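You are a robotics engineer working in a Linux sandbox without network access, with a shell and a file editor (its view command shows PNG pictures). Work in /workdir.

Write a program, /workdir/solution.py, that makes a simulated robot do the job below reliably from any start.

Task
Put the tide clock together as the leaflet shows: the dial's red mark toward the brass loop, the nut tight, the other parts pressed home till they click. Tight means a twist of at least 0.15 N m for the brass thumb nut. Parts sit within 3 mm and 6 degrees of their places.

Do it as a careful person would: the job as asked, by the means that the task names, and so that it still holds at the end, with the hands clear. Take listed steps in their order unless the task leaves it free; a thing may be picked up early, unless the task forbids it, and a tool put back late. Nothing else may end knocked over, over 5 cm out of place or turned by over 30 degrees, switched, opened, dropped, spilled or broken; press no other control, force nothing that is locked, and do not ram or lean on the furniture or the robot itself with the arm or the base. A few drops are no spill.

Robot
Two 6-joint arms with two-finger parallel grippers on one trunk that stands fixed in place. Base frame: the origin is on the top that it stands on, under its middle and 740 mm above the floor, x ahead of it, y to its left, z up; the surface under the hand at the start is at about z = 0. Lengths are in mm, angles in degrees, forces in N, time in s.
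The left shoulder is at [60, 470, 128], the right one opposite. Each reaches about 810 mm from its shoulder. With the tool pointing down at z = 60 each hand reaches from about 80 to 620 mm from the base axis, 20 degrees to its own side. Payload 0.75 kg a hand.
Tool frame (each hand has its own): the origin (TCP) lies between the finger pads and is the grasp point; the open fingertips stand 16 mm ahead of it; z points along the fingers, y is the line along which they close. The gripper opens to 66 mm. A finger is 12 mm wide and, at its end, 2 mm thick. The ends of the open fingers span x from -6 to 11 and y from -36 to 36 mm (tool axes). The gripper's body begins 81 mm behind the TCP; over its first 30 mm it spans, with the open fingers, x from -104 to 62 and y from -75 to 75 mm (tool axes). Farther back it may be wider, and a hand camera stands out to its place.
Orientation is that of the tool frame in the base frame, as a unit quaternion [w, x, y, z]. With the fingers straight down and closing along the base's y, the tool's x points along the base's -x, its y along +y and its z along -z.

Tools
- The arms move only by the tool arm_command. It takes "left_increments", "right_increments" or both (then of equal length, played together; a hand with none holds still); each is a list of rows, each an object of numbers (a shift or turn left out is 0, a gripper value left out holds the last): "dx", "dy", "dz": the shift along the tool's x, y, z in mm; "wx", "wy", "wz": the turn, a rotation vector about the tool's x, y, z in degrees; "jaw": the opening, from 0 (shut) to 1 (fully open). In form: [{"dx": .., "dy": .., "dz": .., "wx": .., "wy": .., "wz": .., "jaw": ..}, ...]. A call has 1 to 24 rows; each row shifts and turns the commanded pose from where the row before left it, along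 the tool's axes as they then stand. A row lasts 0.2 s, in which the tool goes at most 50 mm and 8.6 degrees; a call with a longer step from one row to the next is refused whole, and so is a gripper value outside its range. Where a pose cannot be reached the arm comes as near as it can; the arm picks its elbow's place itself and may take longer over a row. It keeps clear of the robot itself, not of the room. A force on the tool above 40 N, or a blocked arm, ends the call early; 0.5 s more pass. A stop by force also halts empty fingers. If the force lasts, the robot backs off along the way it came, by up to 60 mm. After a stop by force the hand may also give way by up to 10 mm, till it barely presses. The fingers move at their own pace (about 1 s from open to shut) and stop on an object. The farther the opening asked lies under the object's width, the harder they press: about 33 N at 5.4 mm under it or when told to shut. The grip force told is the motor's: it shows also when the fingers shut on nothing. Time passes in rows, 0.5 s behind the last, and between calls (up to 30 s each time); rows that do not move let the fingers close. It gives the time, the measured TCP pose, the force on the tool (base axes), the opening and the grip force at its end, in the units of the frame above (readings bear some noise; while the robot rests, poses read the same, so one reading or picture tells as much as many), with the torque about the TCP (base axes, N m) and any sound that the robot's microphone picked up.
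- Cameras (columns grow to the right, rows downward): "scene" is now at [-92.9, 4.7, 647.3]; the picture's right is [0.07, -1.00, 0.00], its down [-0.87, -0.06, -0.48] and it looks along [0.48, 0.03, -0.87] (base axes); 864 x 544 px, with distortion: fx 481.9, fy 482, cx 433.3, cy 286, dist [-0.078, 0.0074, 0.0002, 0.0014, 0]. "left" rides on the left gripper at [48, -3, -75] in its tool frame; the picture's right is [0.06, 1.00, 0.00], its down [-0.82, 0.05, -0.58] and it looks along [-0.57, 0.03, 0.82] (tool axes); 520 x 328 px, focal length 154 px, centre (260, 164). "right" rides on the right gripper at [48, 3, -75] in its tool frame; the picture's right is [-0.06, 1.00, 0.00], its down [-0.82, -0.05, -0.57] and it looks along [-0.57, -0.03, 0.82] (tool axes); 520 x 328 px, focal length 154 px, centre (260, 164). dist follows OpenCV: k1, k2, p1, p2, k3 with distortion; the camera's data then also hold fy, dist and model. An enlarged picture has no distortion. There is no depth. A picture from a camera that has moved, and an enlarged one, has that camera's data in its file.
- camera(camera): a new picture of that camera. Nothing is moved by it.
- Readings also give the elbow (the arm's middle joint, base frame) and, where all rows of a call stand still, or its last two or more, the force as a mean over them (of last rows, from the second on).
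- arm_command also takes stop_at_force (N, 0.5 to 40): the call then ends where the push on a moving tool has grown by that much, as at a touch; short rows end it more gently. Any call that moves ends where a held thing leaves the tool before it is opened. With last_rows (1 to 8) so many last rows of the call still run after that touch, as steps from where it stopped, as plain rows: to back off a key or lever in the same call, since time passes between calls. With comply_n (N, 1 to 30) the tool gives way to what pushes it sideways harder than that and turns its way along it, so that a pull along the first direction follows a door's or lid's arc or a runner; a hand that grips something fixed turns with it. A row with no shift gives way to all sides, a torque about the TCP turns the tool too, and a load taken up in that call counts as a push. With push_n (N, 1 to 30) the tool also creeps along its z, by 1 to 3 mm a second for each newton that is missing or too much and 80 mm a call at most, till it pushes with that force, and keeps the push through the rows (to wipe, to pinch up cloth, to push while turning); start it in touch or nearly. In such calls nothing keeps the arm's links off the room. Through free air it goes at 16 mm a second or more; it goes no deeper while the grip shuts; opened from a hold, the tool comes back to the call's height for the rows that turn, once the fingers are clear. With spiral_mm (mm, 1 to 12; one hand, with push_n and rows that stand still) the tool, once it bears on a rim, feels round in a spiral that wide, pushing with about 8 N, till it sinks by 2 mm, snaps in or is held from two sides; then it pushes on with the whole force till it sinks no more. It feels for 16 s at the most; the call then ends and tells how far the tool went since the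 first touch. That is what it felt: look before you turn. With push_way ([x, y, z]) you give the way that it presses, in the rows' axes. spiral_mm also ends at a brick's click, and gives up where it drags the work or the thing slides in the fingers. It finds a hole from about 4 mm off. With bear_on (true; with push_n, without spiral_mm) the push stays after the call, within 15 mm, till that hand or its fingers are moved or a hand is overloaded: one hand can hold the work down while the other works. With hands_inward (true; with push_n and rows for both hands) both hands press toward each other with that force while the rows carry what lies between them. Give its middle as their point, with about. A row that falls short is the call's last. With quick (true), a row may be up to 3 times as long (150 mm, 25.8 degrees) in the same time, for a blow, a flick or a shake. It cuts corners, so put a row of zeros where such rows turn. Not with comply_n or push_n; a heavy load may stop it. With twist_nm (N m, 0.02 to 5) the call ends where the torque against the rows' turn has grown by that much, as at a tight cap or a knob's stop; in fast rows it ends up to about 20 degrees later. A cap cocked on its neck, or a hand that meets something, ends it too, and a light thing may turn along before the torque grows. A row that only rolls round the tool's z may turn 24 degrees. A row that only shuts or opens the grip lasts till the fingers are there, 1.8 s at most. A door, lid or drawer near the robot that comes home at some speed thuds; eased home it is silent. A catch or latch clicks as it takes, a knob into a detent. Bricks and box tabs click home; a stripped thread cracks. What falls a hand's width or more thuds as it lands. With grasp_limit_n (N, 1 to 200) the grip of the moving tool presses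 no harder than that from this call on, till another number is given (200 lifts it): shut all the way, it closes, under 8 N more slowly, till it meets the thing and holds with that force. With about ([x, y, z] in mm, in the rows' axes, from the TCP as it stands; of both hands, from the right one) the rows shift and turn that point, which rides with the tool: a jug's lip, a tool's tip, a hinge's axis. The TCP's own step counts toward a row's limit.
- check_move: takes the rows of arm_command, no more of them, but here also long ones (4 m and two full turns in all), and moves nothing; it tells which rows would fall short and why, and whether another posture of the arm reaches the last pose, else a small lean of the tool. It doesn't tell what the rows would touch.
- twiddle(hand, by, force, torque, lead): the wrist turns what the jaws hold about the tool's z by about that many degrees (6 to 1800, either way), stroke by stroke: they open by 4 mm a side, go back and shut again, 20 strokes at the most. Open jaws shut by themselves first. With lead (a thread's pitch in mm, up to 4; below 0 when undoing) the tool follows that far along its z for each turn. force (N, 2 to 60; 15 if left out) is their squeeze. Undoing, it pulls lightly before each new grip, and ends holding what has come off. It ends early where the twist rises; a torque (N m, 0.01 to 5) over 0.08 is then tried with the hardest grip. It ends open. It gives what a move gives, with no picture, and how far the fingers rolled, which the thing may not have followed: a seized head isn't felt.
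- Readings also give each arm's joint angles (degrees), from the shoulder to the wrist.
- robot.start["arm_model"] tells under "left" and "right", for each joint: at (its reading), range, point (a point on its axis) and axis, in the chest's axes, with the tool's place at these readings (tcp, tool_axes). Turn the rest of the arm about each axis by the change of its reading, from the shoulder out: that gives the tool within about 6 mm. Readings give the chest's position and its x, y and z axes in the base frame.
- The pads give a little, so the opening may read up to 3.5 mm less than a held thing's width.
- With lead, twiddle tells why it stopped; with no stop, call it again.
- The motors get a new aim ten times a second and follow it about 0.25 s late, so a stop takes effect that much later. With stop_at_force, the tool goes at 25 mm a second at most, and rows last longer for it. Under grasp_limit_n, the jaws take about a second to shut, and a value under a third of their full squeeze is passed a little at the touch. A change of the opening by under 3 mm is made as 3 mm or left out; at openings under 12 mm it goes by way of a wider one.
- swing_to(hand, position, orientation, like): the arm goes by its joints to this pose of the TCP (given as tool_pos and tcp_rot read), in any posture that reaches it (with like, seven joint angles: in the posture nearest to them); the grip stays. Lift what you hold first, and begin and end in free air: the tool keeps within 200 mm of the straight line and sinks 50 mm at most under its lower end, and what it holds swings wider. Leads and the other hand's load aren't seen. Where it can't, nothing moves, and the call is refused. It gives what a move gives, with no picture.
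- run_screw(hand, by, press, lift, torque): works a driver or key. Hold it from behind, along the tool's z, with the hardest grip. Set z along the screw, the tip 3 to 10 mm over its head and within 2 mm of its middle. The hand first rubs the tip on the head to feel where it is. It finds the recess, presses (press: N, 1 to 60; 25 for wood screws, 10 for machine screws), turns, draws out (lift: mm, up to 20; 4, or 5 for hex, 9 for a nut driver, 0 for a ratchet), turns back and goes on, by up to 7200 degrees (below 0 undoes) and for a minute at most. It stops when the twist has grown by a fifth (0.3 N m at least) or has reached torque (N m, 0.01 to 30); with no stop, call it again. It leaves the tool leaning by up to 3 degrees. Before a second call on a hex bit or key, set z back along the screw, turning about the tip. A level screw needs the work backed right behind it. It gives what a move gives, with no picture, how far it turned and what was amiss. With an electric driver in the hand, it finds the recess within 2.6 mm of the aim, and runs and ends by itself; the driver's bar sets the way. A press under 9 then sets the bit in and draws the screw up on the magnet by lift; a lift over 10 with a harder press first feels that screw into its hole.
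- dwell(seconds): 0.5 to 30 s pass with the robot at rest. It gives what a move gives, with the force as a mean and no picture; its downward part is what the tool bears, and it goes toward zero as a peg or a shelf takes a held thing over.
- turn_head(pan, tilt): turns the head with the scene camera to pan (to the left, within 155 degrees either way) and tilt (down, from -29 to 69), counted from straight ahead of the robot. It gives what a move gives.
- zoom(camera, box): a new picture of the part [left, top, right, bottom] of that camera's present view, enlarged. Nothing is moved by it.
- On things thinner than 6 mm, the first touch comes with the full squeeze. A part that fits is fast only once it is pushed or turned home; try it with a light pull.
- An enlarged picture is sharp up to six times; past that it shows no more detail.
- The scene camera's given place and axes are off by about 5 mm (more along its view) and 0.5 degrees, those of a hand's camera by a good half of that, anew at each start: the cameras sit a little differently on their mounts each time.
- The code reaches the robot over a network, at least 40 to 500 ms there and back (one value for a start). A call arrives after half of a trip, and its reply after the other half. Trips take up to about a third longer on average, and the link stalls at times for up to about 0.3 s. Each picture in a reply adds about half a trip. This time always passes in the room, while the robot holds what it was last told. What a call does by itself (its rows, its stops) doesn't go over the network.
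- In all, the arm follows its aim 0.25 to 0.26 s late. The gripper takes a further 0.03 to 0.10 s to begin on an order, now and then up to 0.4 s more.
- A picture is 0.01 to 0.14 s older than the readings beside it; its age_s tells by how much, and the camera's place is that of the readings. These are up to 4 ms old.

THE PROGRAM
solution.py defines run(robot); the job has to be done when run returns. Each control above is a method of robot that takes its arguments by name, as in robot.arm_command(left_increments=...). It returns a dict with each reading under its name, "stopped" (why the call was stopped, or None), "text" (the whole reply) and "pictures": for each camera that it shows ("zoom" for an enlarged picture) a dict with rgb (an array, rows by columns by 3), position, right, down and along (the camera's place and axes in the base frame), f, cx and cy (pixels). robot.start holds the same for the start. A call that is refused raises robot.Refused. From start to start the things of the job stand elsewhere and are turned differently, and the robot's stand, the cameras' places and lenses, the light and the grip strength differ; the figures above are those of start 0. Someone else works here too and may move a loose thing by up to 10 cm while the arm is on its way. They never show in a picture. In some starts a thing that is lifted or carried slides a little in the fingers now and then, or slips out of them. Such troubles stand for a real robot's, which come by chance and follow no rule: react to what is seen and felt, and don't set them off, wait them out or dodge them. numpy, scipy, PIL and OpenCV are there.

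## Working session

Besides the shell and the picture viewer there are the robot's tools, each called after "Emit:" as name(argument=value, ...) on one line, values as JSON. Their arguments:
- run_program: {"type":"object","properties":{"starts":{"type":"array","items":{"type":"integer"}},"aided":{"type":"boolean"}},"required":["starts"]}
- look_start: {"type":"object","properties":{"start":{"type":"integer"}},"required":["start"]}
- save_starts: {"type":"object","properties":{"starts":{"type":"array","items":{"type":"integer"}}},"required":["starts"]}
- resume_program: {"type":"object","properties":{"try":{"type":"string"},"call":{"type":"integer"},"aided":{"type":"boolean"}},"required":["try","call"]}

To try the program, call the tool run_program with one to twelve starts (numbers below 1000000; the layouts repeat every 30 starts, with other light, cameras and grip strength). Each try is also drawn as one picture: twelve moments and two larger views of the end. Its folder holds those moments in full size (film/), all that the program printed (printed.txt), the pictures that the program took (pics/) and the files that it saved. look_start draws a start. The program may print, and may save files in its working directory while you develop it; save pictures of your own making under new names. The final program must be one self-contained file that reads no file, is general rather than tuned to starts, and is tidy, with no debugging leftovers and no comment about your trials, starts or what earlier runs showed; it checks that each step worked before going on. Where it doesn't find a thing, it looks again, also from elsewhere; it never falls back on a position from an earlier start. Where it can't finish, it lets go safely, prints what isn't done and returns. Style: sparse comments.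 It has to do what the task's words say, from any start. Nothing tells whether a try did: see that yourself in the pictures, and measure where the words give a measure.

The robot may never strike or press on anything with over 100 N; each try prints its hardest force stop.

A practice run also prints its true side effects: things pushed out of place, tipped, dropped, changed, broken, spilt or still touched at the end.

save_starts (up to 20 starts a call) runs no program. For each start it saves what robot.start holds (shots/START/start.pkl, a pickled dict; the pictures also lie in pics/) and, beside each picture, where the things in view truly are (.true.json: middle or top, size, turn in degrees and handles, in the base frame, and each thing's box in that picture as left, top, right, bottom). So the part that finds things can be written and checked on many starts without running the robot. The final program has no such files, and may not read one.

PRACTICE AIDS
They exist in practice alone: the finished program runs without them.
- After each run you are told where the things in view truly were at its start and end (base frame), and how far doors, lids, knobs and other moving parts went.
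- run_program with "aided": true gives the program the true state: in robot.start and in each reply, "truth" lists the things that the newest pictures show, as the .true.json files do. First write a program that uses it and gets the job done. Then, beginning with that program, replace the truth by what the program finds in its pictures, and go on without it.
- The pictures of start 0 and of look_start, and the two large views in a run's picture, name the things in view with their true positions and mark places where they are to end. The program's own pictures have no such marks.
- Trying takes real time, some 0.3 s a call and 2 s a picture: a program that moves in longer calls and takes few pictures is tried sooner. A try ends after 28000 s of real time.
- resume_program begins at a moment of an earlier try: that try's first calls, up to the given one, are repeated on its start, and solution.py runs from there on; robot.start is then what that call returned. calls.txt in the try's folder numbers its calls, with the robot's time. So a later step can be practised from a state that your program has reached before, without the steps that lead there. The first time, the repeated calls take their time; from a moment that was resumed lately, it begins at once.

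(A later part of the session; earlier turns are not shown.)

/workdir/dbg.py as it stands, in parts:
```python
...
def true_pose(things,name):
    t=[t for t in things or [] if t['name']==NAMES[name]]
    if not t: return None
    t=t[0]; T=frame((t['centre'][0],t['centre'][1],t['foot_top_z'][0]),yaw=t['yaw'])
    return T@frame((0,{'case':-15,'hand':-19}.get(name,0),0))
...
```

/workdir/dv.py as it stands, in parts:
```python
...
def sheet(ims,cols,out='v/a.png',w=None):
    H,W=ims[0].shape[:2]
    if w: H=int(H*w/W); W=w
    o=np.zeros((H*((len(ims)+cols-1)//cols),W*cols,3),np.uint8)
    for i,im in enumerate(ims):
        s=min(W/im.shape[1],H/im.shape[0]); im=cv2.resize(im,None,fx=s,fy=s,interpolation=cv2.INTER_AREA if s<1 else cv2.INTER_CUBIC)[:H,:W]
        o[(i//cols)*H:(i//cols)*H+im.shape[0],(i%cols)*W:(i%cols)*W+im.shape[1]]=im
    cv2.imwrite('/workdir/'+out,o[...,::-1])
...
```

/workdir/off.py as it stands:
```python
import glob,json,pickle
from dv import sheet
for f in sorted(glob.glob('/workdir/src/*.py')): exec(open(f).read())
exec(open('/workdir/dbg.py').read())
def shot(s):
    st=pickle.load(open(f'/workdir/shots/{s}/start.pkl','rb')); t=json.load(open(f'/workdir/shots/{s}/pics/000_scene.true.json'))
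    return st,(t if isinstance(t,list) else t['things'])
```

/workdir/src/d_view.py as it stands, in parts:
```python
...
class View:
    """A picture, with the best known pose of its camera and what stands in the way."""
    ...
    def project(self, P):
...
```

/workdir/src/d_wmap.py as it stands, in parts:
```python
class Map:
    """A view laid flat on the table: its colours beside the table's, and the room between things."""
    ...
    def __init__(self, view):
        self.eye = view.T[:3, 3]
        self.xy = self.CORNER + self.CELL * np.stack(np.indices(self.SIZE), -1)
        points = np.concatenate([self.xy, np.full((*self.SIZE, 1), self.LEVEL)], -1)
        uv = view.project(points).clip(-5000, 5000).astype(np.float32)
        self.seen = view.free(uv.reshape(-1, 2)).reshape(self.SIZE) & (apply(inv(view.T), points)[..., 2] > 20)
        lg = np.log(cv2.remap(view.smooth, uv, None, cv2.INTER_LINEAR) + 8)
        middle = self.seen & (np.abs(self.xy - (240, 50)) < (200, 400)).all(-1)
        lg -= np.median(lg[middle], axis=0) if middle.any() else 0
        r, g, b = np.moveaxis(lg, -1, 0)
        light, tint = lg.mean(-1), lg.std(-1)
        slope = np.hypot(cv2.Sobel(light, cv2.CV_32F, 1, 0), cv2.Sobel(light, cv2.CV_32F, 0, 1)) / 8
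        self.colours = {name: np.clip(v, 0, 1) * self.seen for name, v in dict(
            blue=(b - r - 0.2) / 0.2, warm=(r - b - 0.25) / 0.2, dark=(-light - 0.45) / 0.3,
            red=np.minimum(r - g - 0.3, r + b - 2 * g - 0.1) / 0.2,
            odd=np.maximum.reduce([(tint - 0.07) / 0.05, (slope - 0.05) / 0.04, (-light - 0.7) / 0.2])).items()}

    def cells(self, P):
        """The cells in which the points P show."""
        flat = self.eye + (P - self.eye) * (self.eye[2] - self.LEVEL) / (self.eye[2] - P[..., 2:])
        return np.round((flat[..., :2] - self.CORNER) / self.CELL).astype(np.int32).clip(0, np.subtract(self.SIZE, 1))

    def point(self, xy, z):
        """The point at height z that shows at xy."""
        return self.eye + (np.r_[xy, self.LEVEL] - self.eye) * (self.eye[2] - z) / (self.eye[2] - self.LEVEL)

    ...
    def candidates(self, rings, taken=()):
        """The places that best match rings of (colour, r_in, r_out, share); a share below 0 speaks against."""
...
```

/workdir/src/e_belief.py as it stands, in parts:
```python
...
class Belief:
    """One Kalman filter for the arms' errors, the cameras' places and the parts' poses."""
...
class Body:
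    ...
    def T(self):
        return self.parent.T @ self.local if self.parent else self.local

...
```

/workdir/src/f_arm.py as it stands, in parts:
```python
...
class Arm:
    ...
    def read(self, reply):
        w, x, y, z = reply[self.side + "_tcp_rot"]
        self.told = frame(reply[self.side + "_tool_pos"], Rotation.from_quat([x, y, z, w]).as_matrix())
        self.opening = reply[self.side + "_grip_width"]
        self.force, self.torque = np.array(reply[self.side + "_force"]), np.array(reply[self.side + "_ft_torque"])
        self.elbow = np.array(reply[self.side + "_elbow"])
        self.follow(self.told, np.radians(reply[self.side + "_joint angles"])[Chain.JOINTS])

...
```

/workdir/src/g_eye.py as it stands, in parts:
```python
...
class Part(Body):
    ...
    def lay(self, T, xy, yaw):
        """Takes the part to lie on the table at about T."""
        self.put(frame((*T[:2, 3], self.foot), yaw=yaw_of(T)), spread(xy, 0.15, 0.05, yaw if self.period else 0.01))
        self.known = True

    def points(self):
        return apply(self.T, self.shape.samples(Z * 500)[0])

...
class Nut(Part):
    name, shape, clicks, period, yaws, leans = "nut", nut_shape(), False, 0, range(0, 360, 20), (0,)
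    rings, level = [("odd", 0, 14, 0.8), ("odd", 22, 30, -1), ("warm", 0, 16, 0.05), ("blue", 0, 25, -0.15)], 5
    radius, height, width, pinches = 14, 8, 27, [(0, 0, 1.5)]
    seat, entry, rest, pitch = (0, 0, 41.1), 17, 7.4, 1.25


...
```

Emit:
run_program(starts=[10,15], aided=true)

```text
start 10: the program ran to its end; ended at 49 s after 36 calls; force stops 0; side effects: none; picture: runs/026_start10/film.png
truly, at the start (base frame, mm): tide clock case middle [412.0, 14.0, 21.0], turned -95.0 degrees; tide dial middle [389.0, 299.0, 6.0], turned -155.0 degrees; clock cell middle [211.0, -35.0, 7.0], turned 105.0 degrees; clock movement middle [235.0, 68.0, 23.0], turned -44.0 degrees; brass thumb nut middle [229.0, 187.0, 4.0], turned -53.0 degrees; red clock hand middle [253.0, -208.0, 6.0], turned 96.0 degrees; blue clock rim middle [403.0, -197.0, 9.0], turned -87.0 degrees; cell cradle middle [255.0, -115.0, 7.0], turned -90.0 degrees; leaflet middle [639.0, 20.0, 133.0], turned -90.0 degrees; green hopper middle [455.0, -375.0, 25.0], turned -90.0 degrees; white sleeve middle [360.0, -390.0, 11.0], turned -90.0 degrees; grounds tray middle [260.0, -409.0, 19.0], turned -180.0 degrees; cone burr middle [370.0, -470.0, 13.0], turned -90.0 degrees; ring burr middle [460.0, -470.0, 10.0], turned -90.0 degrees
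truly, at the end (base frame, mm): tide clock case middle [412.0, 14.0, 21.0], turned -95.0 degrees; tide dial middle [389.0, 299.0, 6.0], turned -155.0 degrees; clock cell middle [211.0, -35.0, 7.0], turned 105.0 degrees; clock movement middle [235.0, 68.0, 23.0], turned -44.0 degrees; brass thumb nut middle [229.0, 187.0, 4.0], turned -53.0 degrees; red clock hand middle [253.0, -208.0, 6.0], turned 96.0 degrees; blue clock rim middle [403.0, -197.0, 9.0], turned -87.0 degrees; cell cradle middle [255.0, -115.0, 7.0], turned -90.0 degrees; green hopper middle [455.0, -375.0, 25.0], turned -90.0 degrees; white sleeve middle [360.0, -390.0, 11.0], turned -90.0 degrees; grounds tray middle [260.0, -409.0, 19.0], turned -180.0 degrees; cone burr middle [370.0, -470.0, 13.0], turned -90.0 degrees; ring burr middle [460.0, -470.0, 10.0], turned -90.0 degrees; leaflet middle [639.0, 20.0, 133.0], turned -90.0 degrees; table mill box middle [420.0, -590.0, 95.0], turned -90.0 degrees
0.99 n 180 chi 0 [0.0 -0.1 0.2 | -0.0 0.0 0.0] at [ 400.7 -198.3    0.2] 0.0  TRUE [ 403. -197.    0.] -87.0 0
True 2.2 s
  ## survey scene  movement call 12 t 7
    look 7 scene movement sup 0.87 mark 0.68 n 106 chi 0 [0.3 0.4 -0.1 | -0.0 -0.0 -1.4] at [234.5  67.7  -0.1] 46.0  TRUE [235.  68.   0.] -44.0 0
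    look 8 scene movement sup 0.91 mark 0.75 n 106 chi 0 [-0.0 -0.1 -0.1 | -0.0 -0.0 -0.0] at [234.4  67.6  -0.1] 46.0  TRUE [235.  68.   0.] -44.0 0
True 2.1 s
  ## survey scene  cell call 14 t 7
    look 9 scene cell sup 0.94 mark 0.88 n 82 chi 5 [0.0 0.1 -0.1 | 0.0 -0.0 -0.5] at [209.8 -36.1   6.9] 105.1  TRUE [211. -35.   0.] 105.0 0
    look 10 scene cell sup 0.95 mark 0.92 n 82 chi 3 [-0.0 0.0 -0.1 | 0.0 -0.0 0.0] at [209.8 -36.1   6.9] 105.1  TRUE [211. -35.   0.] 105.0 0
True 2.5 s
  ## survey scene  hand call 16 t 7
    look 11 scene hand sup 0.92 mark 0.92 n 96 chi 1 [-0.9 0.1 0.1 | -0.0 -0.0 -0.4] at [ 269.4 -207.2    0.1] 96.2  TRUE [ 272. -206.    0.] 96.0 0
    look 12 scene hand sup 0.93 mark 0.93 n 96 chi 1 [-0.0 -0.0 0.1 | -0.0 -0.0 -0.0] at [ 269.4 -207.2    0.1] 96.2  TRUE [ 272. -206.    0.] 96.0 0
True 2.7 s
  ## survey scene  nut call 18 t 7
    look 13 scene nut sup 0.84 mark 0.84 n 104 chi 4 [0.1 0.2 0.0 | 0.0 0.0 -0.0] at [228.  186.6   0. ] -0.0  TRUE [229. 187.   0.] -53.0 0
    look 14 scene nut sup 0.86 mark 0.86 n 104 chi 4 [0.0 -0.0 -0.0 | 0.0 0.0 -0.0] at [228.1 186.5  -0. ] -0.0  TRUE [229. 187.   0.] -53.0 0
True 2.2 s
  ## gauge left case call 20 t 7
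    look 15 left case sup 0.95 mark 0.91 n 360 chi 1 [3.4 -1.3 1.4 | -0.4 -1.1 1.2] at [398.7  12.8   1.4] -93.8  TRUE [397.  15.   0.] -95.0 0
    look 16 left case sup 0.93 mark 0.97 n 338 chi 2 [-0.9 -0.5 0.0 | -0.2 0.3 0.1] at [393.8  13.9   0. ] -94.9  TRUE [397.  15.   0.] -95.0 0
    look 17 left case sup 0.95 mark 0.97 n 313 chi 1 [-0.4 -0.0 0.3 | -0.0 0.1 -0.0] at [394.4  14.3   0.3] -95.1  TRUE [397.  15.   0.] -95.0 0
  ## gauge right rim call 29 t 34
    look 18 right rim sup 0.99 mark 0.99 n 156 chi 0 [4.8 2.7 1.4 | 0.4 -0.6 -0.1] at [ 405.2 -195.3    1.4] -0.1  TRUE [ 403. -197.    0.] -87.0 0
    look 19 right rim sup 0.99 mark 0.99 n 160 chi 0 [-0.2 -0.1 0.1 | 0.0 0.0 -0.1] at [ 400.6 -197.8    0.2] -0.1  TRUE [ 403. -197.    0.] -87.0 0
    look 20 right rim sup 0.99 mark 0.99 n 141 chi 2 [-0.8 0.7 -0.0 | 0.1 0.1 -2.0] at [ 400. -197.   -0.] -2.0  TRUE [ 403. -197.    0.] -87.0 0
[-0.09  0.07 -0.03  0.45  0.75 -1.29]
[-0.03  0.06  0.09 -0.02  0.6  -2.1 ]

start 15: the program ran to its end; ended at 54 s after 39 calls; force stops 0; side effects: none; picture: runs/026_start15/film.png
truly, at the start (base frame, mm): tide clock case middle [345.0, 91.0, 21.0], turned -94.0 degrees; tide dial middle [358.0, 368.0, 6.0], turned 135.0 degrees; clock cell middle [169.0, 19.0, 7.0], turned 108.0 degrees; clock movement middle [88.0, 313.0, 23.0], turned -86.0 degrees; brass thumb nut middle [134.0, 114.0, 4.0], turned -27.0 degrees; red clock hand middle [102.0, -54.0, 6.0], turned 40.0 degrees; blue clock rim middle [369.0, -135.0, 9.0], turned 10.0 degrees; cell cradle middle [205.0, -65.0, 7.0], turned -90.0 degrees; leaflet middle [589.0, 70.0, 133.0], turned -90.0 degrees; green hopper middle [405.0, -325.0, 25.0], turned -90.0 degrees; white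 sleeve middle [310.0, -340.0, 11.0], turned -90.0 degrees; grounds tray middle [210.0, -359.0, 19.0], turned -180.0 degrees; cone burr middle [320.0, -420.0, 13.0], turned -90.0 degrees; ring burr middle [410.0, -420.0, 10.0], turned -90.0 degrees
truly, at the end (base frame, mm): tide clock case middle [345.0, 91.0, 21.0], turned -94.0 degrees; tide dial middle [358.0, 368.0, 6.0], turned 135.0 degrees; clock cell middle [169.0, 19.0, 7.0], turned 108.0 degrees; clock movement middle [88.0, 313.0, 23.0], turned -86.0 degrees; brass thumb nut middle [134.0, 114.0, 4.0], turned -27.0 degrees; red clock hand middle [102.0, -54.0, 6.0], turned 40.0 degrees; blue clock rim middle [369.0, -135.0, 9.0], turned 10.0 degrees; green hopper middle [405.0, -325.0, 25.0], turned -90.0 degrees; cell cradle middle [205.0, -65.0, 7.0], turned -90.0 degrees; white sleeve middle [310.0, -340.0, 11.0], turned -90.0 degrees; grounds tray middle [210.0, -359.0, 19.0], turned -180.0 degrees; cone burr middle [320.0, -420.0, 13.0], turned -90.0 degrees; ring burr middle [410.0, -420.0, 10.0], turned -90.0 degrees; leaflet middle [589.0, 70.0, 133.0], turned -90.0 degrees; table mill box middle [370.0, -540.0, 95.0], turned -90.0 degrees
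. 313.   0.] -86.0 0
True 2.5 s
  ## survey scene  cell call 14 t 7
    look 9 scene cell sup 0.96 mark 0.96 n 82 chi 4 [0.7 0.1 -0.2 | 0.0 -0.0 2.5] at [171.9  23.3   6.8] 108.1  TRUE [169.  19.   0.] 108.0 0
    look 10 scene cell sup 0.98 mark 1.00 n 82 chi 4 [-0.1 0.0 -0.2 | 0.0 -0.0 -0.0] at [171.8  23.3   6.8] 108.0  TRUE [169.  19.   0.] 108.0 0
True 2.8 s
  ## survey scene  hand call 16 t 7
    look 11 scene hand sup 0.94 mark 0.94 n 97 chi 1 [-0.8 0.0 0.0 | -0.0 -0.0 -0.9] at [116.8 -63.6   0. ] 39.8  TRUE [114. -69.   0.] 40.0 0
    look 12 scene hand sup 0.95 mark 0.95 n 97 chi 1 [-0.0 0.0 0.1 | -0.0 0.0 0.0] at [116.8 -63.6   0.1] 39.8  TRUE [114. -69.   0.] 40.0 0
True 2.9 s
  ## survey scene  nut call 18 t 7
    look 13 scene nut sup 0.19 mark 0.19 n 104 chi 1 [1.7 0.6 0.0 | -0.0 -0.0 0.1] at [ 555.4 -386.9    0. ] 0.1 BAD TRUE [134. 114.   0.] -27.0 0
    look 14 scene nut sup 0.42 mark 0.42 n 104 chi 1 [-2.5 -3.4 0.0 | -0.0 0.0 -0.2] at [ 620.4 -454.4    0. ] -0.2 BAD TRUE [134. 114.   0.] -27.0 0
    look 15 scene nut sup 0.35 mark 0.35 n 104 chi 0 [-0.4 1.1 -0.0 | 0.0 -0.0 0.0] at [ 318.8 -485.2   -0. ] 0.0 BAD TRUE [134. 114.   0.] -27.0 0
    look 16 scene nut sup 0.32 mark 0.32 n 69 chi 3 [9.0 2.0 0.0 | -0.0 -0.0 0.4] at [ 397.6 -463.7    0. ] 0.4 BAD TRUE [134. 114.   0.] -27.0 0
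    look 17 scene nut sup 0.25 mark 0.25 n 104 chi 9 [-13.1 -1.5 0.0 | -0.0 0.0 -0.2] at [203.1 -42.4   0. ] -0.2 BAD TRUE [134. 114.   0.] -27.0 0
False 6.3 s
  ## gauge left case call 23 t 7
    look 18 left case sup 0.95 mark 0.97 n 369 chi 4 [-4.1 2.0 1.4 | 0.4 2.0 4.1] at [328.8  99.    1.4] -90.3  TRUE [330.  92.   0.] -94.0 0
    look 19 left case sup 0.94 mark 0.97 n 356 chi 3 [0.6 -1.0 0.2 | -0.2 -0.1 -0.1] at [334.2  95.2   0.2] -94.5  TRUE [330.  92.   0.] -94.0 0
    look 20 left case sup 0.93 mark 1.00 n 318 chi 1 [0.4 -0.1 0.1 | 0.0 -0.2 -0.0] at [333.9  96.1   0.1] -94.4  TRUE [330.  92.   0.] -94.0 0
  ## gauge right rim call 32 t 38
    look 21 right rim sup 0.99 mark 0.99 n 156 chi 2 [-9.0 -1.3 1.3 | 1.4 2.0 -1.6] at [ 363.4 -132.2    1.3] -1.6  TRUE [ 369. -135.    0.] 10.0 0
    look 22 right rim sup 0.99 mark 0.99 n 158 chi 1 [0.0 -0.6 0.0 | -0.1 -0.0 0.3] at [ 371.9 -132.9    0. ] 0.3  TRUE [ 369. -135.    0.] 10.0 0
    look 23 right rim sup 0.97 mark 0.97 n 148 chi 2 [0.1 -0.8 -0.3 | -0.0 -0.0 1.2] at [ 372.1 -133.1   -0.3] 1.2  TRUE [ 369. -135.    0.] 10.0 0
[ 0.61  0.15  0.13 -1.34 -1.72 -3.06]
[ 0.59  0.13 -0.03 -2.42 -0.48  1.16]
```

```bash
cd /workdir && cat > x.py <<'EOF'
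from off import *
ims=[]
for s in (0,2,5,6,10,11,15,16,17,9):
    st,t=shot(s); v=View(st['pictures']['scene']); m=Map(v); T=true_pose(t,'nut'); i,j=m.cells(T[:3,3]+Z*5); u,w=np.round(v.project(T[:3,3]+Z*5)).astype(int)
    ims.append(cv2.resize(v.rgb[w-24:w+24,u-24:u+24].astype(np.uint8),(192,192),interpolation=cv2.INTER_NEAREST))
    ims.append(cv2.resize((np.stack([m.colours['warm'],m.colours['odd']*.6,m.colours['blue']],-1)[i-14:i+14,j-14:j+14][::-1,::-1]*255).astype(np.uint8),(192,192),interpolation=cv2.INTER_NEAREST))
sheet(ims,8,'v/a.png')
EOF
python3 x.py
```

```text
(no output)
```

View /workdir/v/a.png

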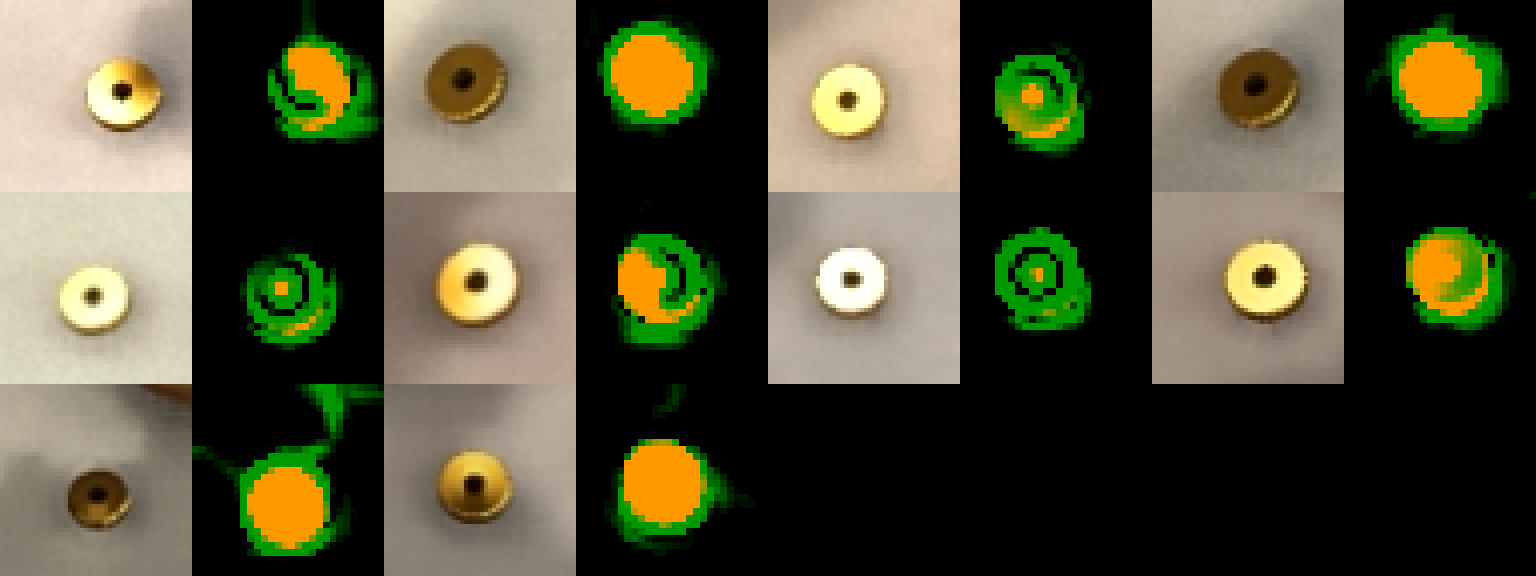

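```bash
cd /workdir && python3 - <<'EOF'
p='src/d_wmap.py'; s=open(p).read()
s=s.replace('''        lg = np.log(cv2.remap(view.smooth, uv, None, cv2.INTER_LINEAR) + 8)
''','''        rgb = cv2.remap(view.smooth, uv, None, cv2.INTER_LINEAR)
        lg = np.log(rgb + 8)
''')
s=s.replace('''            red=np.minimum(r - g - 0.3, r + b - 2 * g - 0.1) / 0.2,
''','''            red=np.minimum(r - g - 0.3, r + b - 2 * g - 0.1) / 0.2,
            brass=np.maximum((r - b - 0.25) / 0.2, (rgb[..., :2].min(-1) - 235) / 10),
''')
open(p,'w').write(s)
p='src/g_eye.py'; s=open(p).read()
s=s.replace('''[("odd", 0, 14, 0.8), ("odd", 22, 30, -1), ("warm", 0, 16, 0.05), ("blue", 0, 25, -0.15)]''','''[("brass", 0, 13, 0.5), ("odd", 0, 16, 0.6), ("odd", 23, 30, -1), ("blue", 0, 25, -0.15)]''')
open(p,'w').write(s)
EOF
cat > x.py <<'EOF'
from off import *
for s in range(20):
    st,t=shot(s); v=View(st['pictures']['scene']); m=Map(v); out=[]; B=Belief(); taken=[]
    for K in (Case,Dial,Rim,Movement,Cell,Hand,Nut):
        p=K(B); c=m.candidates(p.rings,taken); T=true_pose(t,p.name); p.lay(T,1,1); taken.append(p.points())
        d=[np.hypot(*(m.point(xy,p.level)-T[:3,3])[:2]) for xy in c]; k=int(np.argmin(d)) if d else -1
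        out.append('%s #%d %2.0f'%(p.name[:4],k,d[k] if d else 99))
    print('%2d'%s,' | '.join(out))
EOF
python3 x.py
```

```text
 0 case #0 12 | dial #0 11 | rim #0  8 | move #0 10 | cell #0 10 | hand #0  6 | nut #0 13
 1 case #0  6 | dial #0 15 | rim #0  6 | move #0  3 | cell #0  8 | hand #0  3 | nut #0  9
 2 case #0 16 | dial #0 10 | rim #0 13 | move #0 12 | cell #0  9 | hand #0  8 | nut #0  8
 3 case #0  7 | dial #0 15 | rim #0  7 | move #0  9 | cell #0  5 | hand #0  5 | nut #0  8
 4 case #0 10 | dial #0  4 | rim #0  9 | move #0  5 | cell #0  4 | hand #0  5 | nut #0  3
 5 case #0  9 | dial #0  4 | rim #0  2 | move #0  7 | cell #0  3 | hand #0  5 | nut #0  6
 6 case #0  8 | dial #0  5 | rim #0  7 | move #0 10 | cell #0  7 | hand #0  6 | nut #0  5
 7 case #0  7 | dial #0  4 | rim #0  3 | move #0  5 | cell #0 10 | hand #0  5 | nut #0  2
 8 case #0  9 | dial #0  5 | rim #0  7 | move #0  7 | cell #0  5 | hand #0  4 | nut #0  3
 9 case #0 10 | dial #0  5 | rim #0  4 | move #0  8 | cell #0  8 | hand #0  3 | nut #0  6
10 case #0  3 | dial #0  6 | rim #0  6 | move #0  3 | cell #0  7 | hand #0  5 | nut #0  6
11 case #0  4 | dial #0  6 | rim #0  4 | move #0  3 | cell #0  8 | hand #0  4 | nut #0  3
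12 case #0 14 | dial #0 15 | rim #0 16 | move #0 12 | cell #0  9 | hand #0 11 | nut #0 13
13 case #0  7 | dial #0  8 | rim #0  8 | move #0  4 | cell #0  5 | hand #0  5 | nut #0  7
14 case #0 12 | dial #0  8 | rim #0 11 | move #0  8 | cell #0 10 | hand #0  9 | nut #0 11
15 case #0  9 | dial #0  7 | rim #0  8 | move #0  6 | cell #0  4 | hand #0  7 | nut #0  6
16 case #0 15 | dial #0  5 | rim #0  8 | move #0 10 | cell #0 14 | hand #0  9 | nut #0  8
17 case #0  6 | dial #0 17 | rim #0 11 | move #0  7 | cell #0  9 | hand #0  6 | nut #0  9
18 case #0  7 | dial #0  8 | rim #0  6 | move #0  7 | cell #0  9 | hand #0  7 | nut #0  6
19 case #0  7 | dial #0  2 | rim #0  3 | move #0  2 | cell #0  3 | hand #0  5 | nut #0  5<string>:87: RuntimeWarning: divide by zero encountered in scalar divide
```

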